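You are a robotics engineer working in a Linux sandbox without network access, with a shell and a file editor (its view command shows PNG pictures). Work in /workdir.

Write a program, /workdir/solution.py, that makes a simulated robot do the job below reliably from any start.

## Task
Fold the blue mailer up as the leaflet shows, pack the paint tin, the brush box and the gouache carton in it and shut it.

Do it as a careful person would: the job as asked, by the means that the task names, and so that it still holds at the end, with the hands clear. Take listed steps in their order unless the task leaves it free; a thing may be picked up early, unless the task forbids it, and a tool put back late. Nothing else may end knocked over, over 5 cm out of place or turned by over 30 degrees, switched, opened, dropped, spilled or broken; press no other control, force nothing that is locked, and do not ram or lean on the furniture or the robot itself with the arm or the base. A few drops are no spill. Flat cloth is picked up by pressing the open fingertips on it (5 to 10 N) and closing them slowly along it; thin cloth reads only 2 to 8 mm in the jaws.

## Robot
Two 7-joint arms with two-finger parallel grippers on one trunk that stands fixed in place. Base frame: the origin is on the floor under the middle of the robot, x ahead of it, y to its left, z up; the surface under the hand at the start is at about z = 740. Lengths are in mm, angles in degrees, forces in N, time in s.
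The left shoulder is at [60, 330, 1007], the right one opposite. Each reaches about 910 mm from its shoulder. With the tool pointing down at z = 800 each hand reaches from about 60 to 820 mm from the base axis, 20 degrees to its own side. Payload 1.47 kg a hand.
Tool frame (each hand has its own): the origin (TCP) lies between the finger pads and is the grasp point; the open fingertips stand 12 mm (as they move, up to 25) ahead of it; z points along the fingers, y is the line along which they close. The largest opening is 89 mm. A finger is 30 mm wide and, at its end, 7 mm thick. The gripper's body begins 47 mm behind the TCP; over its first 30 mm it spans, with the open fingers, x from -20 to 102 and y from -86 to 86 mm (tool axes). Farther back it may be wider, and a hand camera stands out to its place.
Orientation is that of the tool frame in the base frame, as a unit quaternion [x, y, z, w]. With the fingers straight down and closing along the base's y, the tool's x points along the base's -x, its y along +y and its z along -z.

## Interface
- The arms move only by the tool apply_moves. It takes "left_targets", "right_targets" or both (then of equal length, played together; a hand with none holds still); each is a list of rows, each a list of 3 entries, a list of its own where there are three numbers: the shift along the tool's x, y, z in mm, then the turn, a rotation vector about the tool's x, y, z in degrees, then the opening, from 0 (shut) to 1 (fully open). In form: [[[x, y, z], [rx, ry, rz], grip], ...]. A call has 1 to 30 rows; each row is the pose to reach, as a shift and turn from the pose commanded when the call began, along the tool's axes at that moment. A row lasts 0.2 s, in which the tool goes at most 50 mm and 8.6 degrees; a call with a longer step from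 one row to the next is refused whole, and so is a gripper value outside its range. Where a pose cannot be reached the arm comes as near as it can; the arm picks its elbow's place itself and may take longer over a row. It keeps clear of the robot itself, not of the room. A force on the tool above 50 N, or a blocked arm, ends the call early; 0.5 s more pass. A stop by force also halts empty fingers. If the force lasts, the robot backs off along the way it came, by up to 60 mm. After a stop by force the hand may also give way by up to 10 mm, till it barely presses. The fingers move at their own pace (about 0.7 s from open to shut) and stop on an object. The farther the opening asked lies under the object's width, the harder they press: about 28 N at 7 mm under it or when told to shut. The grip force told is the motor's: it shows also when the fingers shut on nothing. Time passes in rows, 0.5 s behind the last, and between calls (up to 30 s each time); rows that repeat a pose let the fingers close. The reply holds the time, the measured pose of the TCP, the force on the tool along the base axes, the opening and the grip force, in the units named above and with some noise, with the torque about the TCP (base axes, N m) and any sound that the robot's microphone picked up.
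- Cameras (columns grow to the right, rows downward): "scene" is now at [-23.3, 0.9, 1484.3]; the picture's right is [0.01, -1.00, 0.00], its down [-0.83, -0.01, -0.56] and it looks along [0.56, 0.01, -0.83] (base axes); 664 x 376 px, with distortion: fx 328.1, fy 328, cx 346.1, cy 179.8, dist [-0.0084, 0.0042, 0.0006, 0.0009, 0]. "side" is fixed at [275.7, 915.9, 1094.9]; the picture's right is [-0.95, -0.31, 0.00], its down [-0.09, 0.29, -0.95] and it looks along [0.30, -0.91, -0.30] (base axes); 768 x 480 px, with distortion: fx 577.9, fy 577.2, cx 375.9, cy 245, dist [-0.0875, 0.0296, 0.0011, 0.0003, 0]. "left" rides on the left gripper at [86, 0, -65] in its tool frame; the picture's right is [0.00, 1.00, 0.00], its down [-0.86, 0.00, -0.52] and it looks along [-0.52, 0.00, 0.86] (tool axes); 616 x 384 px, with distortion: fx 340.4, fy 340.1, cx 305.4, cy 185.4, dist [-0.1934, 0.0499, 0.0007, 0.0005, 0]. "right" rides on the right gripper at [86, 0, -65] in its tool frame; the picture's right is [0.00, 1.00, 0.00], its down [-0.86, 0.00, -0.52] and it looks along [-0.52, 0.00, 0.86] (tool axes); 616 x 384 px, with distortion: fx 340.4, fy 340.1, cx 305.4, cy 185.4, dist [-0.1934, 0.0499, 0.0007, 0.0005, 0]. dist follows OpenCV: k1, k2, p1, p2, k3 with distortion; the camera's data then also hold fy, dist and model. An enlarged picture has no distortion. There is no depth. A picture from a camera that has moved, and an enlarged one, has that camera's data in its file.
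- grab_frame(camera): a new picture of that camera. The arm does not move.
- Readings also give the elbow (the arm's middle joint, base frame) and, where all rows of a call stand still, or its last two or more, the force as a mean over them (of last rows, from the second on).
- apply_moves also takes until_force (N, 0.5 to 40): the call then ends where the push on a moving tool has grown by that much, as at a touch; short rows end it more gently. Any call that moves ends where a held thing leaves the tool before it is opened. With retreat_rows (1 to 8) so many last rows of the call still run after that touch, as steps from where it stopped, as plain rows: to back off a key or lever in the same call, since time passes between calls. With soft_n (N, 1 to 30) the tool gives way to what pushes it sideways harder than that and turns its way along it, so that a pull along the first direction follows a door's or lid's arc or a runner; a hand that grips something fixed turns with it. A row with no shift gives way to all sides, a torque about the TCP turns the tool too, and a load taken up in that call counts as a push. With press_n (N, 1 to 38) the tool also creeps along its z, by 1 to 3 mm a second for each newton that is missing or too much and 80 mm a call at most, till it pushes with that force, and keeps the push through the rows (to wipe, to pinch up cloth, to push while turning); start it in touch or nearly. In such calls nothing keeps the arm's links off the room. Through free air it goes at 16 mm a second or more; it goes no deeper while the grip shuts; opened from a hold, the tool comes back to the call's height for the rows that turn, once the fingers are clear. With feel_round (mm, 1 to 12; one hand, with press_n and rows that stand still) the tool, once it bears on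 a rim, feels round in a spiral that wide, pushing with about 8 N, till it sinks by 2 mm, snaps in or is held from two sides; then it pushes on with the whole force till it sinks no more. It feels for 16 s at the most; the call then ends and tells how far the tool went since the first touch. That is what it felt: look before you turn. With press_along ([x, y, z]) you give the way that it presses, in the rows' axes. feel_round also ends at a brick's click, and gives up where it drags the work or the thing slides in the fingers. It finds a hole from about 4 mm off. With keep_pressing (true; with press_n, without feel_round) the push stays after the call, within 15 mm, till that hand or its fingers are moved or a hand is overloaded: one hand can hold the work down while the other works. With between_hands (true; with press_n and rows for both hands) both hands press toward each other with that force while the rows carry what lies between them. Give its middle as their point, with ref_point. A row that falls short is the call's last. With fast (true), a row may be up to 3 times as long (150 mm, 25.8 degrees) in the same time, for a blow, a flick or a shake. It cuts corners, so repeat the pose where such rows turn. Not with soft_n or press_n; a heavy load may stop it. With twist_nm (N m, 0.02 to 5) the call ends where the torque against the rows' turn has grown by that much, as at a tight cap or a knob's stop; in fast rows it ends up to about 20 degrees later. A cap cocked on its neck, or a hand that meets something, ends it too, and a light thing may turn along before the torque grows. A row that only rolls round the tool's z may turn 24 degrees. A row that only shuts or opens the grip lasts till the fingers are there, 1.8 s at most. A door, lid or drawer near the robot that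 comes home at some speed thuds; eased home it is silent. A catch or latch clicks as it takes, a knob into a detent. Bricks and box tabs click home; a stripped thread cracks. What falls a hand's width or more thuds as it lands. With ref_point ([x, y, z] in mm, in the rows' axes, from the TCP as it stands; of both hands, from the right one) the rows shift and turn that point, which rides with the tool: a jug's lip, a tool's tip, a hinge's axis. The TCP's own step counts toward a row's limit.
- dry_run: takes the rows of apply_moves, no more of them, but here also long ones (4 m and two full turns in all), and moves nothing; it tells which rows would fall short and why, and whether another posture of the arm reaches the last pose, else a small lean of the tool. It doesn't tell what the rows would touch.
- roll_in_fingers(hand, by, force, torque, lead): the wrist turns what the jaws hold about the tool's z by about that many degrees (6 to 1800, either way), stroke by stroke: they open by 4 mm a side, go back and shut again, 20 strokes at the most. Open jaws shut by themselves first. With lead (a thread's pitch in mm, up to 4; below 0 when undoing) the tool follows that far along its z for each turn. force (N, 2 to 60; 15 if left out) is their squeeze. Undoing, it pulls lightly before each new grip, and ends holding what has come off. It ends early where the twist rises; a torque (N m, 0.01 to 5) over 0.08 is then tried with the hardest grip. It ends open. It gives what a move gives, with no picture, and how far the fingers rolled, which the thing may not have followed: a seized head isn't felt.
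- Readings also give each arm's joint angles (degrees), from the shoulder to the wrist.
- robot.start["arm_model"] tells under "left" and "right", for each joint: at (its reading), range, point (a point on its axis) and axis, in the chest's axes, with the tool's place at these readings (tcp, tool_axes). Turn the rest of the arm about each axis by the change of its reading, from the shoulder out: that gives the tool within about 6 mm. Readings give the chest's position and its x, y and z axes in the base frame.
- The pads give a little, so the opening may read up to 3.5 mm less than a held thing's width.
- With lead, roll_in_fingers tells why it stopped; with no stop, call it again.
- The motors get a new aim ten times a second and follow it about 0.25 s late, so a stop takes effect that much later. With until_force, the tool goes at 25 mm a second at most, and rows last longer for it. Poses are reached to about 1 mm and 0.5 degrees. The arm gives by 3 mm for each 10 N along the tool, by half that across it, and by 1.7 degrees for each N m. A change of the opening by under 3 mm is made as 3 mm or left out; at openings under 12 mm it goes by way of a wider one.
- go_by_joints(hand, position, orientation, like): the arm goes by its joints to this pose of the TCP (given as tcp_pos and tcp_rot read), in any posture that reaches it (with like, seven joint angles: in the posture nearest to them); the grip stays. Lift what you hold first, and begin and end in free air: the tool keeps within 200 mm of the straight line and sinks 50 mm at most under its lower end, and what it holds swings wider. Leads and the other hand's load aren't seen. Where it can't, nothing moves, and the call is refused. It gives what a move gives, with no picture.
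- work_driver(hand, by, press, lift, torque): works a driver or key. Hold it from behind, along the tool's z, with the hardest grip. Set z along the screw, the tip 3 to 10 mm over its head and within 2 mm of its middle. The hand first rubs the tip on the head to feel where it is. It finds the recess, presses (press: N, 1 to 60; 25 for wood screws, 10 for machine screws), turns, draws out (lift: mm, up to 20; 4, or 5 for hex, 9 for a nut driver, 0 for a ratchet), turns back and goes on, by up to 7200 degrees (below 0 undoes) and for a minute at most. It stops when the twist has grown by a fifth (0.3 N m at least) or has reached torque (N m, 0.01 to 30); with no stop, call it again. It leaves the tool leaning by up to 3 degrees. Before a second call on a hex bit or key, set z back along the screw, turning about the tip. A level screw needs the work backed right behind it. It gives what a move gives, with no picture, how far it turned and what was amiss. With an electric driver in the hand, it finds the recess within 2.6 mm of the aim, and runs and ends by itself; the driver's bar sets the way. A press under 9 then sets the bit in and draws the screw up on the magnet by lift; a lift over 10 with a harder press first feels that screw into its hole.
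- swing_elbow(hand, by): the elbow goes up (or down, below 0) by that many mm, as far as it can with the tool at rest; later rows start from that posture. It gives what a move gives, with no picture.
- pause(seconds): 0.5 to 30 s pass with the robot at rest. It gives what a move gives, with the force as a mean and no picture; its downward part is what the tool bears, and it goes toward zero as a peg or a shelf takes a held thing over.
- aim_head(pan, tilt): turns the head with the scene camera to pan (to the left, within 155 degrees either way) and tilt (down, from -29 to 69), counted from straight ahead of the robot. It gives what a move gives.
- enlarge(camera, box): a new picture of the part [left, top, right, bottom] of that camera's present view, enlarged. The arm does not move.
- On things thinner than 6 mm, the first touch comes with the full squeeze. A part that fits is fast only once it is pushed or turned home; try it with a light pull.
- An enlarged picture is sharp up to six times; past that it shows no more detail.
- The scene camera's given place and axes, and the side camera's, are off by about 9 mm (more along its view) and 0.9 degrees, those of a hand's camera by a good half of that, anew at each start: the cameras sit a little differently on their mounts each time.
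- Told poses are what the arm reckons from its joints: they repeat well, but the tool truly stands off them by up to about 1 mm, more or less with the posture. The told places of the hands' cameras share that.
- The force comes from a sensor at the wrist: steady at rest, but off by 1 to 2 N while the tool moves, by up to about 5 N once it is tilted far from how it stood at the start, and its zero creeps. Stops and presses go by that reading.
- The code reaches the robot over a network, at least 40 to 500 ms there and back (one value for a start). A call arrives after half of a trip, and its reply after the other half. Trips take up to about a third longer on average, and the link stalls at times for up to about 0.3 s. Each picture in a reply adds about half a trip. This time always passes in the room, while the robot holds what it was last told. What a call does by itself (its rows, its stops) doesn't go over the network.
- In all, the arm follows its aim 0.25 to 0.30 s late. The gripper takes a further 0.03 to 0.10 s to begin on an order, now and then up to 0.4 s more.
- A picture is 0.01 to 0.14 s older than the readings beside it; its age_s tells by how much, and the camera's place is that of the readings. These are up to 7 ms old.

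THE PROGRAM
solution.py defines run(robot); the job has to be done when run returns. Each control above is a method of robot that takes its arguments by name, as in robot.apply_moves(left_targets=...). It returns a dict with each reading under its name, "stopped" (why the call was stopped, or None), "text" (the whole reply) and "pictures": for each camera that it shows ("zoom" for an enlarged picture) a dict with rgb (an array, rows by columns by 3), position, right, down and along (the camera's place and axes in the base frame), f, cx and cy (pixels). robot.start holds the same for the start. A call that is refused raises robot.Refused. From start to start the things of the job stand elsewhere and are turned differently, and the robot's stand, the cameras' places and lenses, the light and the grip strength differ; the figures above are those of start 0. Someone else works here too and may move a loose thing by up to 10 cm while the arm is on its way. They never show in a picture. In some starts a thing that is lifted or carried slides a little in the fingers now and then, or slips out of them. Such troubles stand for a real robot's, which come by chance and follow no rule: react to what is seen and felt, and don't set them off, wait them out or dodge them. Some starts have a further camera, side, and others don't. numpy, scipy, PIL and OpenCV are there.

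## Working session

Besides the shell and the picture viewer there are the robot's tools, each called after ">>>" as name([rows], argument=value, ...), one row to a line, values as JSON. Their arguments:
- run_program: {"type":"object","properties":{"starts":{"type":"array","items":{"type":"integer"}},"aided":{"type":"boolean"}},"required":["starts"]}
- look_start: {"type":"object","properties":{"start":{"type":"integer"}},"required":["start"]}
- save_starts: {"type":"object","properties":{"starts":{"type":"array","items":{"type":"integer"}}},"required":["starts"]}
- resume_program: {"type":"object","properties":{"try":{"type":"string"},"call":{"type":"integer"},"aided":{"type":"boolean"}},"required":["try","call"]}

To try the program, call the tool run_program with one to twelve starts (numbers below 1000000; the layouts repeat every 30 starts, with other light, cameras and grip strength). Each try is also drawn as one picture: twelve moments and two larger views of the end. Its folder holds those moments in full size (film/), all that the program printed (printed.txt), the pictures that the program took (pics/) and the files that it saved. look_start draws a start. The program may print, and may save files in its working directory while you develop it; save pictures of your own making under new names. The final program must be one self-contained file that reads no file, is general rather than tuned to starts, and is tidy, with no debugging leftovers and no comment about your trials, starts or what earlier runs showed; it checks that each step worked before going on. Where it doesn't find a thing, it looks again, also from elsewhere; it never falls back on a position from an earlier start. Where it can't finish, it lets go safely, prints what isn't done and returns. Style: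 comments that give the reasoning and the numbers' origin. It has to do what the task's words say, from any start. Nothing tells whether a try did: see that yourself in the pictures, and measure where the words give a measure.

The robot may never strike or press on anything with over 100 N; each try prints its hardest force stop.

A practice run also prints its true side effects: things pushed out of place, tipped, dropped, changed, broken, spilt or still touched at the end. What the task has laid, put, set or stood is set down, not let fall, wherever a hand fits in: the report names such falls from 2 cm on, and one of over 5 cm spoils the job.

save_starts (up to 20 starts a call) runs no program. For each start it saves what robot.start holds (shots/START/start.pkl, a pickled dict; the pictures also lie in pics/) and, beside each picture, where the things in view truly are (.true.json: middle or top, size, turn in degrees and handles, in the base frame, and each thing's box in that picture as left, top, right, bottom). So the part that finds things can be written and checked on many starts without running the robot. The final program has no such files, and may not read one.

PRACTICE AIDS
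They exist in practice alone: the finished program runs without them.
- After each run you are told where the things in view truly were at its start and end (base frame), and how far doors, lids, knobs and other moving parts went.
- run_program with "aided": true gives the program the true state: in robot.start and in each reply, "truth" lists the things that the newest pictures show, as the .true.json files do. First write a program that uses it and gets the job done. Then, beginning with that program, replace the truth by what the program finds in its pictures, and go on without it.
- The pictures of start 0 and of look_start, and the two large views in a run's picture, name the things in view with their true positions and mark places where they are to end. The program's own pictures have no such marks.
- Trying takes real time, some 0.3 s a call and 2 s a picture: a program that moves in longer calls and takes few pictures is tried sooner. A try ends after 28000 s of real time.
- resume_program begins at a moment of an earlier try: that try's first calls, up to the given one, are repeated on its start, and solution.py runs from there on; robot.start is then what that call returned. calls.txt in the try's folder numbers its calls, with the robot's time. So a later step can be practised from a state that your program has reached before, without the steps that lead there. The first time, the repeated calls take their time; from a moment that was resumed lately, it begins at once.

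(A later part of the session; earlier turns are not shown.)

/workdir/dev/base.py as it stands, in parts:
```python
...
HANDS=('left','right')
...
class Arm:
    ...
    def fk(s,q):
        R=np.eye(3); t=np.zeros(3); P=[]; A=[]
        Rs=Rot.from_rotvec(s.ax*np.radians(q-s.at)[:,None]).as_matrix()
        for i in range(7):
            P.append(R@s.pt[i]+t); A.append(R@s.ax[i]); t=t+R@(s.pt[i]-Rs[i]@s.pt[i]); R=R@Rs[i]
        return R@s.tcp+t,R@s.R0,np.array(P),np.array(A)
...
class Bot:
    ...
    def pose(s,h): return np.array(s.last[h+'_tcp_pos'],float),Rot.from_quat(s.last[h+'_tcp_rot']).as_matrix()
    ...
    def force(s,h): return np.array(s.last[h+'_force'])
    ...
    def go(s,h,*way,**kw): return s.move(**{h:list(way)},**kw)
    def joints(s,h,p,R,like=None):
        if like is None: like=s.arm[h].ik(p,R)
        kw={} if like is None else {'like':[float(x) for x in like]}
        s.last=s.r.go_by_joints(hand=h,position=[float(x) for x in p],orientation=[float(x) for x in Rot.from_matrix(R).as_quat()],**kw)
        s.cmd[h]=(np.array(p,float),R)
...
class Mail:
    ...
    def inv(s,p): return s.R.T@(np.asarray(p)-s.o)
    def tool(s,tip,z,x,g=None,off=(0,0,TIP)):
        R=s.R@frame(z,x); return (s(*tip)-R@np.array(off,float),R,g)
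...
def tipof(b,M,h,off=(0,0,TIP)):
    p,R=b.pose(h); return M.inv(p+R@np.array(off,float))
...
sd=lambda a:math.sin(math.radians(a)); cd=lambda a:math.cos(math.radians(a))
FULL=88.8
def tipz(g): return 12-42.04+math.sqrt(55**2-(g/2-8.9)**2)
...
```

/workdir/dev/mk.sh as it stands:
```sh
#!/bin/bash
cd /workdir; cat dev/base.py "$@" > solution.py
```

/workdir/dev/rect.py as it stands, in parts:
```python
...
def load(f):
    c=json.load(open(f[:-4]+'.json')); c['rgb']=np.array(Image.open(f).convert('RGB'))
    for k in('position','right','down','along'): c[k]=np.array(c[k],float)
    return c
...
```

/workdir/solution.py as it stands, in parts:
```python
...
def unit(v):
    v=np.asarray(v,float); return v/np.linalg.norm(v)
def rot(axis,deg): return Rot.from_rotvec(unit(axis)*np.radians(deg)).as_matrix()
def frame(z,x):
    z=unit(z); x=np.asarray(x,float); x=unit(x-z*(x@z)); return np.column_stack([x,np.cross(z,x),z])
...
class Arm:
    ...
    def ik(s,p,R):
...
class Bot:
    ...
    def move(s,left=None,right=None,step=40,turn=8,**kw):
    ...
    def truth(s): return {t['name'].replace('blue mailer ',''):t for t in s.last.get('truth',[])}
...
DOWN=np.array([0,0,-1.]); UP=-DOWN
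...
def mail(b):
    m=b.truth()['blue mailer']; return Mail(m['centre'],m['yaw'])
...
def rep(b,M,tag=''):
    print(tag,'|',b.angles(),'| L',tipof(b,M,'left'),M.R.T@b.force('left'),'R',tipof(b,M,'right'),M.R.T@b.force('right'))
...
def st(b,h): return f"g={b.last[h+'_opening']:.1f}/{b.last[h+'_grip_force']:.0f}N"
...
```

>>> run_program(starts=[0], aided=true)

```text
start 0: the program ran to its end; ended at 22 s after 13 calls; force stops 0; side effects: none; picture: runs/021_start0/film.png
truly, at the start (base frame, mm): blue mailer middle [510.0, 226.0, 741.0], turned -120.0 degrees; paint tin middle [546.0, -226.0, 757.0], turned -57.0 degrees; blue mailer inside top [514.0, 224.0, 743.0], turned -120.0 degrees; brush box middle [480.0, -268.0, 757.0], turned -57.0 degrees; gouache carton middle [424.0, -304.0, 757.0], turned -57.0 degrees; blue mailer right front ear middle [365.0, 163.0, 741.0], turned to -0.0 degrees (shut 90.0, open 0.0); blue mailer right outer wall middle [441.0, 107.0, 741.0], turned to 0.0 degrees (shut 90.0, open 0.0); blue mailer right wall top middle [422.0, 74.0, 741.0], turned to 0.0 degrees (shut 90.0, open 0.0); blue mailer front wall middle [427.0, 274.0, 741.0], turned to 0.0 degrees (shut 90.0, open 0.0); goods board middle [487.0, -264.0, 744.0], turned -57.0 degrees; blue mailer right inner wall middle [404.0, 42.0, 741.0], turned to 0.0 degrees (shut 90.0, open 0.0); blue mailer right back ear middle [529.0, 69.0, 741.0], turned to 0.0 degrees (shut 90.0, open 0.0); blue mailer back wall middle [594.0, 178.0, 741.0], turned to -0.0 degrees (shut 90.0, open 0.0); blue mailer left front ear middle [492.0, 384.0, 741.0], turned to -0.0 degrees (shut 90.0, open 0.0); blue mailer left outer wall middle [579.0, 346.0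, 741.0], turned to 0.0 degrees (shut 90.0, open 0.0); blue mailer right lid wing middle [617.0, 29.0, 741.0], turned to 0.0 degrees (shut 90.0, open 0.0)
truly, at the end (base frame, mm): blue mailer middle [515.0, 224.0, 741.0], turned -120.0 degrees; paint tin middle [546.0, -226.0, 757.0], turned -57.0 degrees; blue mailer inside top [518.0, 222.0, 743.0], turned -120.0 degrees; brush box middle [480.0, -268.0, 757.0], turned -57.0 degrees; gouache carton middle [424.0, -304.0, 757.0], turned -57.0 degrees; blue mailer front wall middle [432.0, 272.0, 742.0], turned to 0.1 degrees (shut 90.0, open 0.0); blue mailer left front ear middle [497.0, 382.0, 742.0], turned to 0.0 degrees (shut 90.0, open 0.0); blue mailer left outer wall middle [584.0, 343.0, 742.0], turned to 0.0 degrees (shut 90.0, open 0.0); blue mailer left wall top middle [603.0, 376.0, 742.0], turned to -0.0 degrees (shut 90.0, open 0.0); blue mailer right front ear middle [369.0, 161.0, 742.0], turned to 0.2 degrees (shut 90.0, open 0.0); blue mailer back wall middle [598.0, 176.0, 742.0], turned to 0.0 degrees (shut 90.0, open 0.0); blue mailer left inner wall middle [621.0, 408.0, 742.0], turned to -0.0 degrees (shut 90.0, open 0.0); blue mailer left back ear middle [660.0, 287.0, 742.0], turned to 0.1 degrees (shut 90.0, open 0.0); blue mailer right outer wall middle [446.0, 104.0, 742.0], turned to 0.0 degrees (shut 90.0, open 0.0); blue mailer right wall top middle [427.0, 72.0, 742.0], turned to -0.0 degrees (shut 90.0, open 0.0); blue mailer right back ear middle [533.0, 66.0, 742.0], turned to 0.0 degrees (shut 90.0, open 0.0)
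truly, parts that move: blue mailer right front ear turns from 90 (shut) to 0 (open) degrees: -0 at the start, -0 to 0.2 on the way, 0.2 at the end; blue mailer right outer wall turns from 90 (shut) to 0 (open) degrees: 0 at the start, 0 to 0.1 on the way, 0 at the end; blue mailer right wall top turns from 90 (shut) to 0 (open) degrees: 0 at the start, 0 to 0 on the way, -0 at the end; blue mailer front wall turns from 90 (shut) to 0 (open) degrees: 0 at the start, 0 to 4.8 on the way, 0.1 at the end; blue mailer right inner wall turns from 90 (shut) to 0 (open) degrees: 0 at the start, 0 to 0 on the way, 0 at the end; blue mailer right back ear turns from 90 (shut) to 0 (open) degrees: 0 at the start, 0 to 0 on the way, 0 at the end; blue mailer back wall turns from 90 (shut) to 0 (open) degrees: -0 at the start, -0 to -0 on the way, 0 at the end; blue mailer left front ear turns from 90 (shut) to 0 (open) degrees: -0 at the start, -0 to -0 on the way, 0 at the end
touch [-44.9 -38.7   4. ] [ -45.1 -133.7    0.9] [-0.2  0.1  1. ] g=88.8/0N  | [510, 226, 741] -120 t0
press [-45.  -38.4   3.4] [ -45.1 -133.8    0.7] [ 3.9 -6.5 22. ] g=89.1/0N  | [510, 226, 741] -120 t0
g83 [-45.4 -37.6   3.2] [ -45.4 -131.9    0.8] [ 1.9 -7.  17.8] g=88.0/11N  | [510, 227, 741] -120 t0
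f5 [-45.6 -36.5   1.1] [ -45.8 -125.5    7.2] [ 0.8 -2.2  9.1] g=82.9/8N FW=5 | [514, 225, 741] -120 t0
   STOP stopped in row 4 (left hand): the held thing left the tool; the commanded pose is now the measured one
f13 [-45.6 -37.2  -1.6] [ -45.4 -117.    15.4] [ 0.5 -0.4  2. ] g=75.3/0N  | [515, 224, 742] -120 t0
f21 [-45.5 -37.2  -3.4] [ -45.3 -113.8   25.6] [-0.4  0.2  2.6] g=75.6/1N  | [515, 224, 742] -120 t0
f29 [-45.3 -39.6  -4.9] [ -45.1 -107.3   33. ] [-0.5 -1.3  1.7] g=71.3/0N  | [514, 224, 742] -120 t0
f37 [-44.5 -38.6  -4.6] [-44.2 -98.7  40.6] [-0.3 -0.7  2.3] g=68.9/0N  | [515, 224, 741] -120 t0
f45 [-44.8 -39.4  -4.9] [-44.6 -89.7  45.8] [ 0.1 -0.9  2.4] g=65.1/0N  | [515, 224, 741] -120 t0
rel [-44.9 -39.   13.7] [ -44.6 -106.1   81.1] [-0.1 -0.  -0.1] g=88.8/0N  | [515, 224, 741] -120 t0
up [-45.1 -38.7  84. ] [ -44.9 -128.   116.6] [0.  0.1 0.4] g=88.8/0N  | [515, 224, 741] -120 t0
```

```bash
cd /workdir && ls runs/021_start0/film runs/021_start0; cat runs/021_start0/calls.txt | cut -c1-200
```

```text
runs/021_start0:
calls.txt
film
film.png
pics
printed.txt
solution.py

runs/021_start0/film:
00_0s.png
01_0s.png
02_7s.png
03_7s.png
04_7s.png
05_13s.png
06_13s.png
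07_18s.png
08_18s.png
09_18s.png
10_22s.png
11_22s.png
1 1.8 s go_by_joints
2 3.4 s apply_moves
3 4.9 s apply_moves
4 6.9 s apply_moves
5 8.8 s apply_moves
6 10.9 s apply_moves
7 12.7 s apply_moves
8 14.5 s apply_moves
9 16.1 s apply_moves
10 17.7 s apply_moves
11 19.3 s apply_moves
12 20.7 s apply_moves
13 22.3 s apply_moves
```

View /workdir/runs/021_start0/film.png

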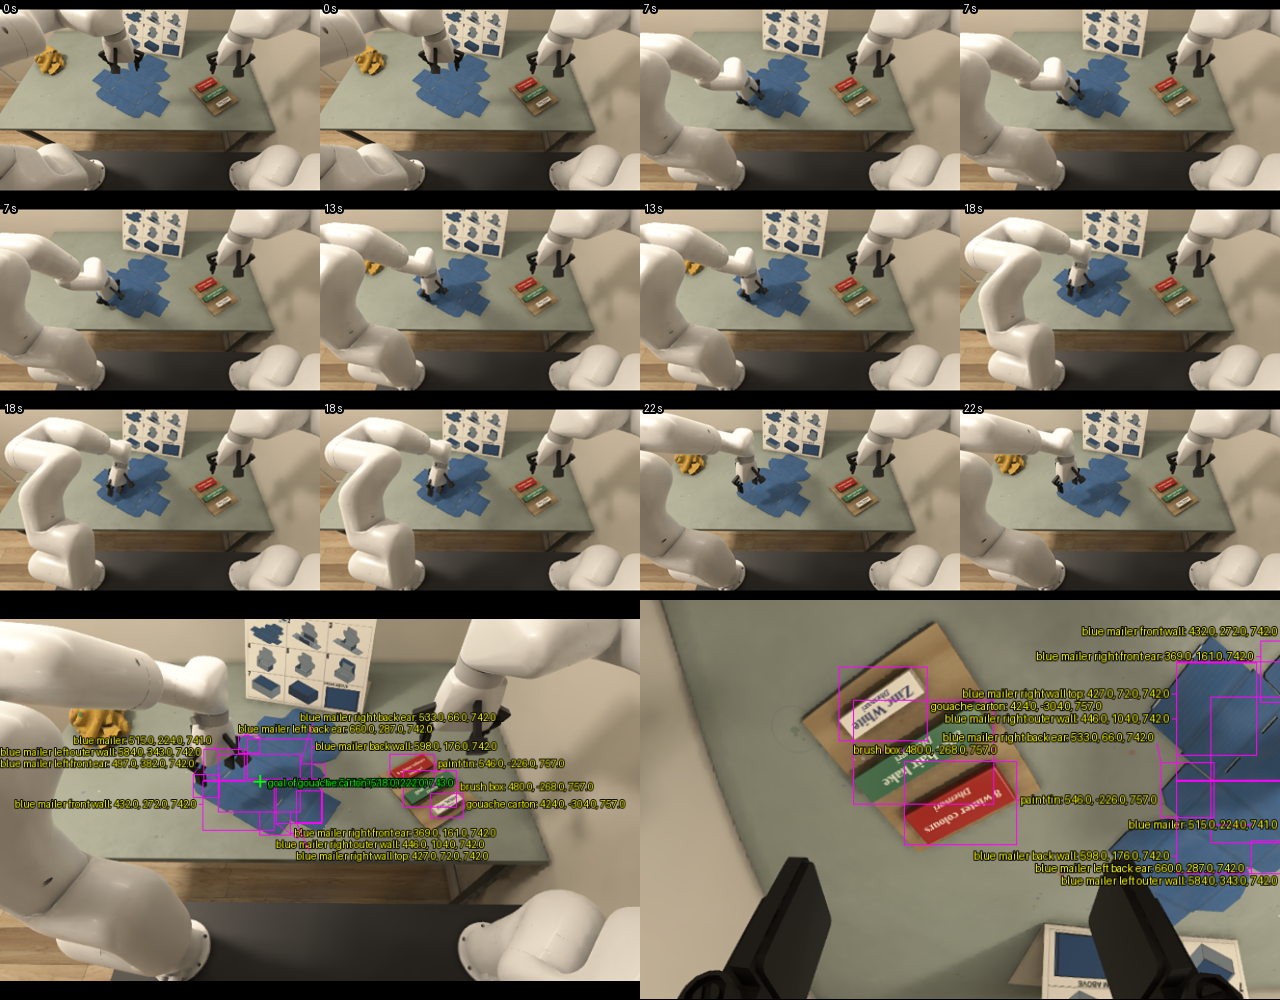

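```bash
cd /workdir && cat > dev/e7.py <<'E'
def run(robot):
    b=Bot(robot); M=Mail((420,520),-90); h='left'
    A=lambda w,f,g: M.tool((0,0,w),[0,-sd(f),-cd(f)],[1,0,0],g/FULL,off=(0,-g/2-6.3,tipz(g)))
    b.joints(h,*A(100,0,FULL)[:2])
    for g in (FULL,72,50,0):
        o=''
        for f in (3,20,40):
            b.go(h,A(14,f,g),S,S); b.go(h,A(-14,f,g),until_force=3)
            G=b.last['left_opening']; w=tipof(b,M,h,(0,-G/2-6.3,tipz(G)))[2]
            b.go(h,A(w-8,f,g),S,S,step=3); G2=b.last['left_opening']
            o+=f"| f{f} g{G:.1f} w{w:.1f} > g{G2:.1f} w{tipof(b,M,h,(0,-G2/2-6.3,tipz(G2)))[2]:.1f} F{b.force(h)[2]:.0f} "
            b.go(h,A(14,f,g))
        print(o)
E
dev/mk.sh dev/e7.py
```

```text
(no output)
```

>>> run_program(starts=[2])

```text
start 2: the program ran to its end; ended at 91 s after 49 calls; force stops 0; side effects: none; picture: runs/022_start2/film.png
truly, at the start (base frame, mm): blue mailer middle [402.0, 117.0, 741.0], turned -103.0 degrees; paint tin middle [336.0, -410.0, 757.0], turned 132.0 degrees; blue mailer inside top [406.0, 116.0, 743.0], turned -103.0 degrees; brush box middle [394.0, -358.0, 757.0], turned 132.0 degrees; gouache carton middle [445.0, -313.0, 757.0], turned 132.0 degrees; blue mailer right outer wall middle [372.0, -18.0, 741.0], turned to 0.0 degrees (shut 90.0, open 0.0); blue mailer front wall middle [308.0, 138.0, 741.0], turned to 0.0 degrees (shut 90.0, open 0.0); blue mailer back wall middle [496.0, 96.0, 741.0], turned to -0.0 degrees (shut 90.0, open 0.0); blue mailer right front ear middle [282.0, 13.0, 741.0], turned to -0.0 degrees (shut 90.0, open 0.0); blue mailer right wall top middle [364.0, -55.0, 741.0], turned to 0.0 degrees (shut 90.0, open 0.0); blue mailer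 right back ear middle [466.0, -28.0, 741.0], turned to 0.0 degrees (shut 90.0, open 0.0); goods board middle [389.0, -363.0, 744.0], turned 132.0 degrees; blue mailer right inner wall middle [355.0, -91.0, 741.0], turned to 0.0 degrees (shut 90.0, open 0.0); blue mailer left outer wall middle [432.0, 252.0, 741.0], turned to 0.0 degrees (shut 90.0, open 0.0); blue mailer left front ear middle [337.0, 262.0, 741.0], turned to -0.0 degrees (shut 90.0, open 0.0); blue mailer left back ear middle [522.0, 221.0, 741.0], turned to 0.0 degrees (shut 90.0, open 0.0)
truly, at the end (base frame, mm): blue mailer middle [402.0, 117.0, 741.0], turned -103.0 degrees; paint tin middle [336.0, -410.0, 757.0], turned 132.0 degrees; blue mailer inside top [406.0, 116.0, 743.0], turned -103.0 degrees; brush box middle [394.0, -358.0, 757.0], turned 132.0 degrees; gouache carton middle [445.0, -313.0, 757.0], turned 132.0 degrees; blue mailer left inner wall middle [448.0, 325.0, 741.0], turned to 0.0 degrees (shut 90.0, open 0.0); blue mailer left wall top middle [440.0, 288.0, 741.0], turned to 0.0 degrees (shut 90.0, open 0.0); blue mailer left outer wall middle [432.0, 252.0, 741.0], turned to 0.0 degrees (shut 90.0, open 0.0); blue mailer left front ear middle [337.0, 262.0, 741.0], turned to -0.0 degrees (shut 90.0, open 0.0); yellow painting smock middle [689.0, 682.0, 772.0], its own corners (two of the hem, then the upper outer ends) [[684.0, 761.0, 741.0], [693.0, 689.0, 741.0], [591.0, 633.0, 741.0], [766.0, 737.0, 741.0]], the middle of its top edge [667.0, 599.0, 745.0], 20% lying open; blue mailer left back ear middle [522.0, 221.0, 741.0], turned to 0.0 degrees (shut 90.0, open 0.0); goods board middle [389.0, -363.0, 744.0], turned 132.0 degrees; blue mailer left lid wing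 middle [614.0, 190.0, 741.0], turned to 0.0 degrees (shut 90.0, open 0.0); blue mailer right inner wall middle [355.0, -91.0, 741.0], turned to 0.0 degrees (shut 90.0, open 0.0); blue mailer front wall middle [308.0, 138.0, 741.0], turned to 0.0 degrees (shut 90.0, open 0.0); blue mailer right wall top middle [364.0, -55.0, 741.0], turned to 0.0 degrees (shut 90.0, open 0.0)
truly, parts that move: blue mailer right outer wall turns from 90 (shut) to 0 (open) degrees: 0 at the start, 0 to 0 on the way, 0 at the end; blue mailer front wall turns from 90 (shut) to 0 (open) degrees: 0 at the start, 0 to 0 on the way, 0 at the end; blue mailer back wall turns from 90 (shut) to 0 (open) degrees: -0 at the start, -0 to -0 on the way, -0 at the end; blue mailer right front ear turns from 90 (shut) to 0 (open) degrees: -0 at the start, -0 to -0 on the way, -0 at the end; blue mailer right wall top turns from 90 (shut) to 0 (open) degrees: 0 at the start, 0 to 0 on the way, 0 at the end; blue mailer right back ear turns from 90 (shut) to 0 (open) degrees: 0 at the start, 0 to 0 on the way, 0 at the end; blue mailer right inner wall turns from 90 (shut) to 0 (open) degrees: 0 at the start, 0 to 0 on the way, 0 at the end; blue mailer left outer wall turns from 90 (shut) to 0 (open) degrees: 0 at the start, 0 to 0 on the way, 0 at the end
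| f3 g88.8 w0.1 > g90.0 w-1.5 F9 | f20 g88.8 w-0.1 > g90.0 w-4.2 F6 | f40 g89.2 w-1.4 > g89.5 w-6.1 F6 
| f3 g72.0 w0.1 > g74.0 w-2.2 F8 | f20 g72.0 w-0.4 > g73.6 w-4.8 F5 | f40 g71.5 w-0.3 > g73.2 w-6.0 F5 
| f3 g49.9 w0.4 > g51.6 w-1.9 F9 | f20 g49.6 w-0.3 > g51.6 w-4.0 F7 | f40 g49.6 w-0.3 > g51.1 w-5.9 F6 
| f3 g0.0 w-0.2 > g0.0 w-0.3 F19 | f20 g0.0 w-0.7 > g0.0 w-1.0 F22 | f40 g0.0 w-1.1 > g0.0 w-1.3 F20
```

```bash
cd /workdir && cat > dev/steps.py <<'E'
FOLD=Mail((490,270),-110)
def wall(M,U,a,g,r=34,x=1,dw=0):
    return M.tool((U,-61.5-r*cd(a),1.5+r*sd(a)+dw),[0,cd(a),-sd(a)],[x,0,0],g)
def front(b):
    M=mail(b); U=45
    L=lambda u,v,w: M.tool((u,v,w),[0,-sd(30),-cd(30)],[0,1,0],0.7)
    Rt=lambda v,w,t=0: M.tool((U,v,w),[0,sd(t),-cd(t)],[-1,0,0],0,off=(0,-6.3,24))
    b.joints('left',*L(-40,40,200)[:2]); b.joints('right',*Rt(-150,200)[:2])
    b.move(left=[L(U,-15,20)],right=[Rt(-138,10)])
    b.go('left',L(U,-15,-8),until_force=2)
    b.go('right',Rt(-138,-8),until_force=2)
    w0=tipof(b,M,'right')[2]
    p,R=b.cmd['left']; b.go('left',(p+DOWN*12-M.v*12,R),S,step=3)
    arc=lambda a,r=57,t=0: Rt(-61.5-r*cd(a)-1.5*sd(a),w0+(r+np.interp(a,[40,70],[4,0]))*sd(a),t)
    b.go('right',Rt(-136,w0-1.2),Rt(-119,w0-1.2),S,*[arc(a) for a in range(5,41,5)],step=2.5); rep(b,M,'40')
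    b.go('right',*[arc(a,np.interp(a,[40,70],[57,60]),np.interp(a,[50,90],[0,20])) for a in range(45,101,5)],S,step=6); rep(b,M,'100')
    b.go('right',Rt(-110,70,20),Rt(-130,130,10),step=20); rep(b,M,'rel')
    b.move(left=[L(U,-15,60),L(-20,0,160)],right=[(b.cmd['right'][0]+[0,-300,100],None)])
def grab(b):
    M=mail(b); a=b.truth()['front wall']['now']
    b.joints('left',*wall(M,-50,a,0.5,130)[:2])
    b.go('left',wall(M,-50,a,0.5,90),wall(M,-50,a,0.5),S); b.go('left',(None,None,0)); rep(b,M,'pinch '+st(b,'left'))
    b.go('left',wall(M,-50,110,0),S,turn=4); rep(b,M,'110'); print(M.R.T@b.last['left_moment']*100)
    b.go('left',wall(M,-50,90,0),S,turn=4); rep(b,M,'90'); print(M.R.T@b.last['left_moment']*100)
    b.go('left',wall(M,-50,50,0,dw=2),S,turn=4); rep(b,M,'50'); print(M.R.T@b.last['left_moment']*100)
    b.go('left',wall(FOLD,-50,50,0,dw=2),S,step=20,turn=4); rep(b,FOLD,'carried')
def wing(M,a,lid,u,g,tilt=0):
    v,w=61.5+68.5*cd(a)+70*cd(lid),1.5+68.5*sd(a)+70*sd(lid)
    d=rot([1,0,0],tilt)@np.array([0,v+61.5,w-1.5])
    return M.tool((u,d[1]-61.5,d[2]+1.5),[-1,0,0],[0,cd(lid+tilt),sd(lid+tilt)],g)
E
cat > dev/e8.py <<'E'
def run(robot):
    b=Bot(robot); front(b); grab(b); M=FOLD
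    b.joints('right',*wing(M,0,0,230,0.7,33)[:2]); print(b.last['right_joint angles'])
    b.go('right',wing(M,0,0,190,0.7,33),wing(M,0,0,118,0.7,33),S); rep(b,M,'at wing')
    robot.grab_frame(camera='scene'); robot.grab_frame(camera='right')
E
dev/mk.sh dev/steps.py dev/e8.py; python3 - <<'E'
exec(open('/workdir/solution.py').read())
M=FOLD
for a,l,t in ((0,0,33),(45,45,0),(80,80,0),(110,90,0)):
    p,R,_=wing(M,a,l,118,0,t); print(p,Arm('right').ik(p,R))
for a in (50,90,110):
    p,R,_=wall(M,-50,a,0); print(p,Arm('left').ik(p,R))
E
```

```text
[589.7  82.6 883.9] [  24.6   37.     0.   112.5  130.3   69.1 -100.2]
[591.3  82.  839.4] [  24.1   43.7    0.   109.7  130.9   71.9 -115.2]
[521.8 107.3 877.9] [  55.    34.7  -25.   124.2  144.5   78.7 -145. ]
[477.2 123.5 875.9] [  60.7   31.7  -25.   129.9  149.3   78.5 -158.4]
[414.3 350.8 785.9] [-30.3  -3.6  25.  160.3 129.   22.4 119.8]
[449.3 338.  799.5] [  -1.2    2.9    0.   145.4    0.    31.7 -111.2]
[468.  331.2 796. ] [   2.7   17.9    0.   122.9   -6.9   58.5 -102.7]
```

>>> run_program(starts=[0], aided=true)

```text
start 0: the program crashed; ended at 4 s after 2 calls; force stops 0; side effects: none; picture: runs/023_start0/film.png
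truly, at the start (base frame, mm): blue mailer middle [510.0, 226.0, 741.0], turned -120.0 degrees; paint tin middle [546.0, -226.0, 757.0], turned -57.0 degrees; blue mailer inside top [514.0, 224.0, 743.0], turned -120.0 degrees; brush box middle [480.0, -268.0, 757.0], turned -57.0 degrees; gouache carton middle [424.0, -304.0, 757.0], turned -57.0 degrees; blue mailer right front ear middle [365.0, 163.0, 741.0], turned to -0.0 degrees (shut 90.0, open 0.0); blue mailer right outer wall middle [441.0, 107.0, 741.0], turned to 0.0 degrees (shut 90.0, open 0.0); blue mailer right wall top middle [422.0, 74.0, 741.0], turned to 0.0 degrees (shut 90.0, open 0.0); blue mailer front wall middle [427.0, 274.0, 741.0], turned to 0.0 degrees (shut 90.0, open 0.0); goods board middle [487.0, -264.0, 744.0], turned -57.0 degrees; blue mailer right inner wall middle [404.0, 42.0, 741.0], turned to 0.0 degrees (shut 90.0, open 0.0); blue mailer right back ear middle [529.0, 69.0, 741.0], turned to 0.0 degrees (shut 90.0, open 0.0); blue mailer back wall middle [594.0, 178.0, 741.0], turned to -0.0 degrees (shut 90.0, open 0.0); blue mailer left front ear middle [492.0, 384.0, 741.0], turned to -0.0 degrees (shut 90.0, open 0.0); blue mailer left outer wall middle [579.0, 346.0, 741.0], turned to 0.0 degrees (shut 90.0, open 0.0); blue mailer right lid wing middle [617.0, 29.0, 741.0], turned to 0.0 degrees (shut 90.0, open 0.0)
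truly, at the end (base frame, mm): blue mailer middle [510.0, 226.0, 741.0], turned -120.0 degrees; paint tin middle [546.0, -226.0, 757.0], turned -57.0 degrees; blue mailer inside top [514.0, 224.0, 743.0], turned -120.0 degrees; brush box middle [480.0, -268.0, 757.0], turned -57.0 degrees; gouache carton middle [424.0, -304.0, 757.0], turned -57.0 degrees; blue mailer back wall middle [594.0, 178.0, 741.0], turned to -0.0 degrees (shut 90.0, open 0.0); blue mailer left back ear middle [656.0, 290.0, 741.0], turned to 0.0 degrees (shut 90.0, open 0.0); blue mailer left outer wall middle [579.0, 346.0, 741.0], turned to 0.0 degrees (shut 90.0, open 0.0); blue mailer lid middle [675.0, 131.0, 741.0], turned to -0.0 degrees (shut 90.0, open 0.0); blue mailer left wall top middle [598.0, 379.0, 741.0], turned to 0.0 degrees (shut 90.0, open 0.0); blue mailer front wall middle [427.0, 274.0, 741.0], turned to 0.0 degrees (shut 90.0, open 0.0); blue mailer left lid wing middle [735.0, 233.0, 741.0], turned to 0.0 degrees (shut 90.0, open 0.0); blue mailer left front ear middle [492.0, 384.0, 741.0], turned to -0.0 degrees (shut 90.0, open 0.0); blue mailer right back ear middle [529.0, 69.0, 741.0], turned to 0.0 degrees (shut 90.0, open 0.0); blue mailer left inner wall middle [617.0, 411.0, 741.0], turned to 0.0 degrees (shut 90.0, open 0.0); blue mailer right outer wall middle [441.0, 107.0, 741.0], turned to 0.0 degrees (shut 90.0, open 0.0)
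truly, parts that move: blue mailer right front ear turns from 90 (shut) to 0 (open) degrees: -0 at the start, -0 to -0 on the way, -0 at the end; blue mailer right outer wall turns from 90 (shut) to 0 (open) degrees: 0 at the start, 0 to 0 on the way, 0 at the end; blue mailer right wall top turns from 90 (shut) to 0 (open) degrees: 0 at the start, 0 to 0 on the way, 0 at the end; blue mailer front wall turns from 90 (shut) to 0 (open) degrees: 0 at the start, 0 to 0 on the way, 0 at the end; blue mailer right inner wall turns from 90 (shut) to 0 (open) degrees: 0 at the start, 0 to 0 on the way, 0 at the end; blue mailer right back ear turns from 90 (shut) to 0 (open) degrees: 0 at the start, 0 to 0 on the way, 0 at the end; blue mailer back wall turns from 90 (shut) to 0 (open) degrees: -0 at the start, -0 to -0 on the way, -0 at the end; blue mailer left front ear turns from 90 (shut) to 0 (open) degrees: -0 at the start, -0 to -0 on the way, -0 at the end
Traceback (most recent call last):
  File "solution.py", line 162, in run
    b=Bot(robot); front(b); grab(b); M=FOLD
                  ~~~~~^^^
  File "solution.py", line 138, in front
    b.joints('left',*L(-40,40,200)[:2]); b.joints('right',*Rt(-150,200)[:2])
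                                         ~~~~~~~~^^^^^^^^^^^^^^^^^^^^^^^^^^^
  File "solution.py", line 94, in joints
    s.last=s.r.go_by_joints(hand=h,position=[float(x) for x in p],orientation=[float(x) for x in Rot.from_matrix(R).as_quat()],**kw)
           ~~~~~~~~~~~~~~~~^^^^^^^^^^^^^^^^^^^^^^^^^^^^^^^^^^^^^^^^^^^^^^^^^^^^^^^^^^^^^^^^^^^^^^^^^^^^^^^^^^^^^^^^^^^^^^^^^^^^^^^^^
Refused: it found no way there; nothing moved
```

```bash
cd /workdir && cat >> dev/base.py <<'E'
def balls(arm,q,g=0):
    p,R,P,A=arm.fk(q); out=[]
    bend=P[4]-A[4]*342.5*np.sign(A[4]@(P[4]-P[3])); top=P[6]-R[:,2]*110
    for a,c,r in ((P[0],P[2],62),(P[3]-A[3]*40,P[3]+A[3]*40,62),(P[3],bend,58),(bend,P[4],52),(P[4]-A[5]*40,P[4]+A[5]*40,52),(top,P[6],46)):
        n=int(np.linalg.norm(c-a)/40)+2; out+=[(*(a+(c-a)*t),r) for t in np.linspace(0,1,n)]
    k=36+g*32
    for x,y,z,r in ((0,0,-120,42),(0,-18,-80,38),(0,18,-80,38),(-36,0,-100,28),(0,k,-45,20),(0,-k,-45,20),(0,g*44+6,-12,18),(0,-g*44-6,-12,18),(0,g*44,10,16),(0,-g*44,10,16),(86,0,-65,25),(55,0,-70,22)):
        out.append((*(p+R@[x,y,z]),r))
    return np.array(out)
def gap(A,B): return (np.linalg.norm(A[:,None,:3]-B[None,:,:3],axis=2)-A[:,None,3]-B[None,:,3]).min()
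E
cat > dev/lay.py <<'E'
import json,glob
def layout(s):
    T={}
    for f in glob.glob(f'/workdir/shots/{s}/pics/*.true.json'):
        for t in json.load(open(f))['things']: T[t['name']]=t
    return T
E
cat > /tmp/t.py <<'E'
exec(open('/workdir/dev/base.py').read()); exec(open('/workdir/dev/lay.py').read())
arm={h:Arm(h) for h in HANDS}
def margin(h,q): return min((q-arm[h].lo).min(),(arm[h].hi-q).min())
for s in range(30):
    m=layout(s)['blue mailer']; M=Mail(m['centre'],m['yaw']); o=f"{s:2d} {m['centre'][:2]} {m['yaw']:.0f}"
    for F,H,sg in (('right','left',1),('left','right',-1)):
        best=(-999,)
        for U in (45,-45):
          for lean in (0,30,60,90,120):
            for fx in (1,-1):
                d=np.array([-sg*sd(lean),cd(lean),0])
                ph,Rh,_=M.tool((U,-15,3),-d*sd(30)+DOWN*cd(30),d); qh=arm[H].ik(ph,Rh)
                if qh is None or margin(H,qh)<10: continue
                c=999
                for v,w,t in ((-138,0,0),(-62,60,20)):
                    pf,Rf,_=M.tool((U,v,w),[0,sd(t),-cd(t)],[fx,0,0]); qf=arm[F].ik(pf,Rf)
                    if qf is None or margin(F,qf)<10: c=-999; break
                    c=min(c,gap(balls(arm[H],qh),balls(arm[F],qf)))
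                if c>best[0]: best=(round(c),U,lean,fx)
        o+=f" | F={F} {best}"
    print(o)
E
time python3 /tmp/t.py
```

```text
 0 [510.0, 226.0] -120 | F=right (5, 45, 60, -1) | F=left (20, 45, 0, -1)
 1 [410.0, 220.0] -149 | F=right (-17, 45, 0, -1) | F=left (20, -45, 0, -1)
 2 [402.0, 117.0] -103 | F=right (20, -45, 0, -1) | F=left (20, 45, 0, 1)
 3 [581.0, 255.0] -71 | F=right (20, 45, 0, -1) | F=left (1, 45, 90, 1)
 4 [595.0, 258.0] -88 | F=right (18, 45, 30, 1) | F=left (1, 45, 90, 1)
 5 [579.0, 260.0] -72 | F=right (20, 45, 0, -1) | F=left (1, 45, 90, 1)
 6 [481.0, 225.0] -81 | F=right (20, -45, 0, -1) | F=left (18, 45, 30, 1)
 7 [516.0, 285.0] -71 | F=right (20, -45, 0, -1) | F=left (1, 45, 90, 1)
 8 [535.0, 232.0] -113 | F=right (9, 45, 30, -1) | F=left (18, 45, 30, 1)
 9 [527.0, 219.0] -64 | F=right (20, -45, 0, -1) | F=left (11, 45, 60, 1)
10 [532.0, 275.0] -62 | F=right (20, -45, 0, -1) | F=left (1, 45, 90, 1)
11 [474.0, 235.0] -126 | F=right (9, 45, 60, -1) | F=left (20, 45, 0, -1)
12 [450.0, 284.0] -117 | F=right (14, 45, 30, -1) | F=left (18, -45, 30, 1)
13 [522.0, 204.0] -29 | F=right (20, -45, 0, -1) | F=left (-17, -45, 90, 1)
14 [429.0, 302.0] -121 | F=right (11, 45, 60, -1) | F=left (18, -45, 30, 1)
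15 [387.0, 173.0] -83 | F=right (20, -45, 0, -1) | F=left (20, 45, 0, -1)
16 [452.0, 117.0] -150 | F=right (-27, 45, 90, 1) | F=left (20, -45, 0, -1)
17 [405.0, 244.0] -82 | F=right (20, -45, 0, -1) | F=left (18, 45, 30, 1)
18 [471.0, 167.0] -76 | F=right (20, -45, 0, -1) | F=left (18, 45, 30, 1)
19 [567.0, 270.0] -76 | F=right (20, 45, 0, -1) | F=left (1, 45, 90, 1)
20 [346.0, 109.0] -120 | F=right (18, 45, 30, -1) | F=left (-999,)
21 [383.0, 99.0] -80 | F=right (20, -45, 0, -1) | F=left (20, -45, 0, 1)
22 [554.0, 261.0] -114 | F=right (9, 45, 0, 1) | F=left (18, 45, 30, 1)
23 [345.0, 241.0] -103 | F=right (20, 45, 0, -1) | F=left (-999,)
24 [391.0, 235.0] -81 | F=right (20, -45, 0, -1) | F=left (-999,)
25 [468.0, 216.0] -104 | F=right (20, -45, 0, 1) | F=left (20, 45, 0, -1)
26 [382.0, 194.0] -82 | F=right (20, -45, 0, -1) | F=left (20, 45, 0, -1)
27 [503.0, 281.0] -80 | F=right (20, -45, 0, -1) | F=left (11, 45, 60, -1)
28 [427.0, 207.0] -105 | F=right (20, 45, 0, -1) | F=left (-999,)
29 [496.0, 195.0] -43 | F=right (20, -45, 0, -1) | F=left (1, -45, 90, 1)
real	0m42.422s
user	0m41.754s
sys	0m0.153s
```

```bash
cd /workdir && python3 - <<'E'
s=open('dev/steps.py').read()
a=s.index('def front(b):'); z=s.index('def grab(b):')
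new='''def margin(arm,q): return min((q-arm.lo).min(),(arm.hi-q).min())
def holder_pose(M,U,d,w,v=-15): return M.tool((U,v,w),-d*sd(25)+DOWN*cd(25),d,0,off=(15,0,24))
def folder_pose(M,U,fx,v,w,t=0): return M.tool((U,v,w),[0,sd(t),-cd(t)],[fx,0,0],0,off=(0,6.3*fx,24)*np.array([1,-1,1]))
def roles(b,M):
    best=(-999,)
    for F,H,sg in (('right','left',1),('left','right',-1)):
        for U in (45,-45):
            for lean in (0,40):
                d=np.array([-sg*sd(lean),cd(lean),0]); qh=b.arm[H].ik(*holder_pose(M,U,d,3)[:2])
                if qh is None or b.arm[H].ik(holder_pose(M,U,d,3)[0]+unit(M.o-b.arm[H].pt[0])*[25,25,0],holder_pose(M,U,d,3)[1]) is None: continue
                for fx in (1,-1):
                    qf=[b.arm[F].ik(*folder_pose(M,U,fx,*x)[:2]) for x in ((-138,0,0),(-62,60,20))]
                    if any(q is None for q in qf): continue
                    c=min(gap(balls(b.arm[H],qh),balls(b.arm[F],q)) for q in qf)+0.5*min(25,margin(b.arm[H],qh),*[margin(b.arm[F],q) for q in qf])
                    if c>best[0]: best=(c,F,H,U,d,fx)
    return best
def bear(b,h,n,side=np.zeros(3)):
    """lean on the table by position until the force is n"""
    p,R=b.cmd[h]; f0=b.force(h)[2]-1; D=n/3
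    for i in range(3):
        b.go(h,(p+DOWN*D+side,R),S,S,step=3); f=b.force(h)[2]-f0
        if abs(f-n)<3: break
        D*=np.clip(n/max(f,1),0.5,2)
def front(b):
    M=mail(b); c,F,H,U,d,fx=roles(b,M); print(c,F,U,d,fx)
    Hp=lambda w,v=-15: holder_pose(M,U,d,w,v); Fp=lambda v,w,t=0: folder_pose(M,U,fx,v,w,t)
    b.joints(F,*Fp(-160,100)[:2]); b.joints(H,*Hp(100,30)[:2])
    b.move(**{H:[Hp(14)],F:[Fp(-138,10)]})
    b.go(H,Hp(-8),until_force=2)
    b.go(F,Fp(-138,-8),until_force=2)
    w0=tipof(b,M,F)[2]
    bear(b,H,22,-M.v*8); rep(b,M,'hold')
    arc=lambda a,r=57,t=0: Fp(-61.5-r*cd(a)-1.5*sd(a),w0+(r+np.interp(a,[40,70],[4,0]))*sd(a),t)
    b.go(F,Fp(-136,w0-1.2),Fp(-119,w0-1.2),S,*[arc(a) for a in range(5,41,5)],step=2.5); rep(b,M,'40')
    b.go(F,*[arc(a,np.interp(a,[40,70],[57,60]),np.interp(a,[50,90],[0,20])) for a in range(45,101,5)],S,step=6); rep(b,M,'100')
    b.go(F,Fp(-110,70,20),Fp(-130,130,10),step=20); rep(b,M,'rel')
    b.go(H,Hp(30),Hp(130,10))
    b.joints('right',*PARK['right'])
PARK={'right':(np.array([380,-250,1000.]),frame(DOWN,[-1,0,0])),'left':(np.array([380,560,1000.]),frame(DOWN,[0,-1,0]))}
'''
open('dev/steps.py','w').write(s[:a]+new+s[z:])
E
dev/mk.sh dev/steps.py dev/e8.py; python3 - <<'E'
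exec(open('/workdir/solution.py').read())
M=Mail((0,0),0)
for fx in (1,-1):
    p,R,_=folder_pose(M,0,fx,0,0); print(p)
print(holder_pose(M,0,np.array([0,1,0]),0,0))
E
```

```text
[  0.   -6.3 764. ]
[  0.   -6.3 764. ]
(array([  0. ,  -3.5, 768.1]), array([[ 0. ,  1. ,  0. ],
       [ 0.9,  0. , -0.4],
       [-0.4,  0. , -0.9]]), 0)
```

>>> run_program(starts=[0], aided=true)

```text
start 0: the program ran to its end; ended at 66 s after 24 calls; force stops 1, the hardest at 50 N; side effects: kit mailer front is still touched; picture: runs/024_start0/film.png
truly, at the start (base frame, mm): blue mailer middle [510.0, 226.0, 741.0], turned -120.0 degrees; paint tin middle [546.0, -226.0, 757.0], turned -57.0 degrees; blue mailer inside top [514.0, 224.0, 743.0], turned -120.0 degrees; brush box middle [480.0, -268.0, 757.0], turned -57.0 degrees; gouache carton middle [424.0, -304.0, 757.0], turned -57.0 degrees; blue mailer right front ear middle [365.0, 163.0, 741.0], turned to -0.0 degrees (shut 90.0, open 0.0); blue mailer right outer wall middle [441.0, 107.0, 741.0], turned to 0.0 degrees (shut 90.0, open 0.0); blue mailer right wall top middle [422.0, 74.0, 741.0], turned to 0.0 degrees (shut 90.0, open 0.0); blue mailer front wall middle [427.0, 274.0, 741.0], turned to 0.0 degrees (shut 90.0, open 0.0); goods board middle [487.0, -264.0, 744.0], turned -57.0 degrees; blue mailer right inner wall middle [404.0, 42.0, 741.0], turned to 0.0 degrees (shut 90.0, open 0.0); blue mailer right back ear middle [529.0, 69.0, 741.0], turned to 0.0 degrees (shut 90.0, open 0.0); blue mailer back wall middle [594.0, 178.0, 741.0], turned to -0.0 degrees (shut 90.0, open 0.0); blue mailer left front ear middle [492.0, 384.0, 741.0], turned to -0.0 degrees (shut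 90.0, open 0.0); blue mailer left outer wall middle [579.0, 346.0, 741.0], turned to 0.0 degrees (shut 90.0, open 0.0); blue mailer right lid wing middle [617.0, 29.0, 741.0], turned to 0.0 degrees (shut 90.0, open 0.0)
truly, at the end (base frame, mm): blue mailer middle [489.0, 271.0, 742.0], turned -110.0 degrees; paint tin middle [546.0, -226.0, 757.0], turned -57.0 degrees; blue mailer inside top [493.0, 269.0, 744.0], turned -110.0 degrees; brush box middle [480.0, -268.0, 757.0], turned -57.0 degrees; gouache carton middle [424.0, -304.0, 757.0], turned -57.0 degrees; blue mailer front wall middle [411.0, 300.0, 769.0], turned to 49.5 degrees (shut 90.0, open 0.0); blue mailer left front ear middle [456.0, 419.0, 768.0], turned to 0.0 degrees (shut 90.0, open 0.0); blue mailer left outer wall middle [537.0, 400.0, 742.0], turned to 0.2 degrees (shut 90.0, open 0.0); blue mailer right lid wing middle [627.0, 94.0, 742.0], turned to 0.1 degrees (shut 90.0, open 0.0); blue mailer right back ear middle [534.0, 118.0, 742.0], turned to 0.1 degrees (shut 90.0, open 0.0); blue mailer left wall top middle [550.0, 436.0, 742.0], turned to -0.0 degrees (shut 90.0, open 0.0); blue mailer right front ear middle [367.0, 180.0, 768.0], turned to 0.0 degrees (shut 90.0, open 0.0); blue mailer left inner wall middle [563.0, 471.0, 743.0], turned to -0.0 degrees (shut 90.0, open 0.0); blue mailer lid middle [668.0, 205.0, 741.0], turned to 0.1 degrees (shut 90.0, open 0.0); blue mailer back wall middle [579.0, 237.0, 742.0], turned to 0.5 degrees (shut 90.0, open 0.0); blue mailer right outer wall middle [441.0, 141.0, 742.0], turned to 0.0 degrees (shut 90.0, open 0.0)
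truly, parts that move: blue mailer right front ear turns from 90 (shut) to 0 (open) degrees: -0 at the start, -0 to -0 on the way, 0 at the end; blue mailer right outer wall turns from 90 (shut) to 0 (open) degrees: 0 at the start, 0 to 0 on the way, 0 at the end; blue mailer right wall top turns from 90 (shut) to 0 (open) degrees: 0 at the start, 0 to 0 on the way, -0 at the end; blue mailer front wall turns from 90 (shut) to 0 (open) degrees: 0 at the start, 0 to 109.8 on the way, 49.5 at the end; blue mailer right inner wall turns from 90 (shut) to 0 (open) degrees: 0 at the start, 0 to 0 on the way, -0 at the end; blue mailer right back ear turns from 90 (shut) to 0 (open) degrees: 0 at the start, 0 to 0.1 on the way, 0.1 at the end; blue mailer back wall turns from 90 (shut) to 0 (open) degrees: -0 at the start, -0 to 0.5 on the way, 0.5 at the end; blue mailer left front ear turns from 90 (shut) to 0 (open) degrees: -0 at the start, -0 to -0 on the way, 0 at the end
10.161119327342824 left 45 [0. 1. 0.] 1
   STOP stopped in row 1 (left hand): the force on the tool passed its limit at 50 N (the readings are from after the stop); the commanded pose is now the measured one
hold |  | [510, 229, 741] -120 t0 | L [  44.8 -143.4    1. ] [-0.1  0.3  0.1] R [ 42.2 -32.2   9.2] [ 8.2  2.6 20.6]
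40 | FW=33 | [514, 228, 741] -119 t0 | L [  45.8 -120.1   38.2] [ -1.  -14.5   4.7] R [ 40.3 -29.8   9. ] [ 3.5  5.6 18. ]
100 | FW=96 | [514, 228, 741] -119 t0 | L [ 45.5 -57.9  60.3] [ 0.5 -3.9  5.9] R [ 40.2 -29.7   9.1] [ 2.8  5.8 18.1]
rel | FW=47 | [514, 228, 741] -119 t0 | L [  45.2 -136.8  128.7] [-0.2  0.3 -0.1] R [ 40.2 -29.8   9. ] [ 3.6  5.1 18.4]
pinch g=2.7/25N | FW=47 | [512, 228, 742] -119 t0 | L [-49.6 -84.4  26.6] [0.  0.8 0.7] R [422.5 140.6 324.8] [ 0.5 -0.2 -0.2]
110 | FW=110 | [512, 229, 742] -119 t0 | L [-50.  -50.3  33.7] [ 0.9 -0.5  1.5] R [422.6 140.7 324.8] [ 0.3 -0.3 -0.3]
[14.1 15.8 -4. ]
90 | FW=90 | [512, 228, 742] -119 t0 | L [-49.8 -61.2  35.8] [-0.1  0.8  1.2] R [422.4 140.6 324.8] [ 0.2 -0.2 -0.1]
[ 9.2 14.3  0. ]
50 | FW=50 | [512, 229, 743] -119 t0 | L [-50.2 -83.2  29.5] [-0.6  0.1 -0.1] R [422.4 140.6 324.8] [ 0.4 -0.3 -0.4]
[-8.4 -3.5 -6. ]
carried | FW=50 | [489, 271, 742] -110 t1 | L [-50.1 -83.4  29.3] [ 0.3  0.1 -0.1] R [471.2 107.8 324.8] [ 0.4 -0.2 -0.4]
[12.0, 28.7, 0.4, 128.1, 119.9, 77.7, -103.0]
at wing | FW=50 | [489, 271, 742] -110 t1 | L [-50.  -83.5  29.2] [-0.8  0.1  0.1] R [117.3 157.2 143.5] [ 0.2  0.4 -1.1]
```

```bash
cd /workdir && cat runs/024_start0/calls.txt | tr '\n' ';'; cat > dev/e9.py <<'E'
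def run(robot):
    b=Bot(robot); M=mail(b); h='left'
    fw=lambda: b.truth()['front wall']['now']
    def mom():
        p,R=b.pose(h); r=M.inv(p)-[0,-61.5,1.5]; r[0]=0
        return (M.R.T@b.last['left_moment'])[0]+np.cross(r/1000,M.R.T@b.force(h))[0]
    for a,t in ((110,0),(110,15),(130,0),(145,0),(145,15),(40,0)):
        b.go(h,wall(M,-50,a,0,r=40),S,S,turn=5)
        if t: b.last=robot.pause(seconds=t)
        m1=mom(); a1=fw()
        e=95 if a>100 else a
        b.go(h,wall(M,-50,e,0,r=40),S,S,turn=5); m2=mom(); tl=b.truth()['blue mailer']['tilt']
        b.go(h,(None,None,0.8),S,S); m0=mom(); b.go(h,wall(M,-50,e-20,0.8,r=110)); a2=fw(); b.last=robot.pause(seconds=5); a3=fw()
        print(a,t,f'reached {a1:.0f} M{m1:.2f} | at {e} M{m2:.2f} zero {m0:.2f} tilt {tl} | set {a2:.1f} later {a3:.1f}')
        M=mail(b); b.go(h,wall(M,-50,a3,0.6,r=110),wall(M,-50,a3,0.6,r=40)); b.go(h,(None,None,0))
E
dev/mk.sh dev/steps.py dev/e9.py
```

```text
1 2.6 s go_by_joints;2 7.8 s go_by_joints;3 10.0 s apply_moves;4 11.7 s apply_moves;5 13.2 s apply_moves;6 15.2 s apply_moves;7 17.0 s apply_moves;8 23.7 s apply_moves;9 25.1 s apply_moves;10 28.5 s apply_moves;11 30.7 s apply_moves;12 33.3 s apply_moves;13 38.0 s go_by_joints;14 44.1 s go_by_joints;15 45.6 s apply_moves;16 47.0 s apply_moves;17 52.8 s apply_moves;18 54.8 s apply_moves;19 57.8 s apply_moves;20 59.4 s apply_moves;21 63.1 s go_by_joints;22 64.8 s apply_moves;23 65.1 s grab_frame;24 65.5 s grab_frame;
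```

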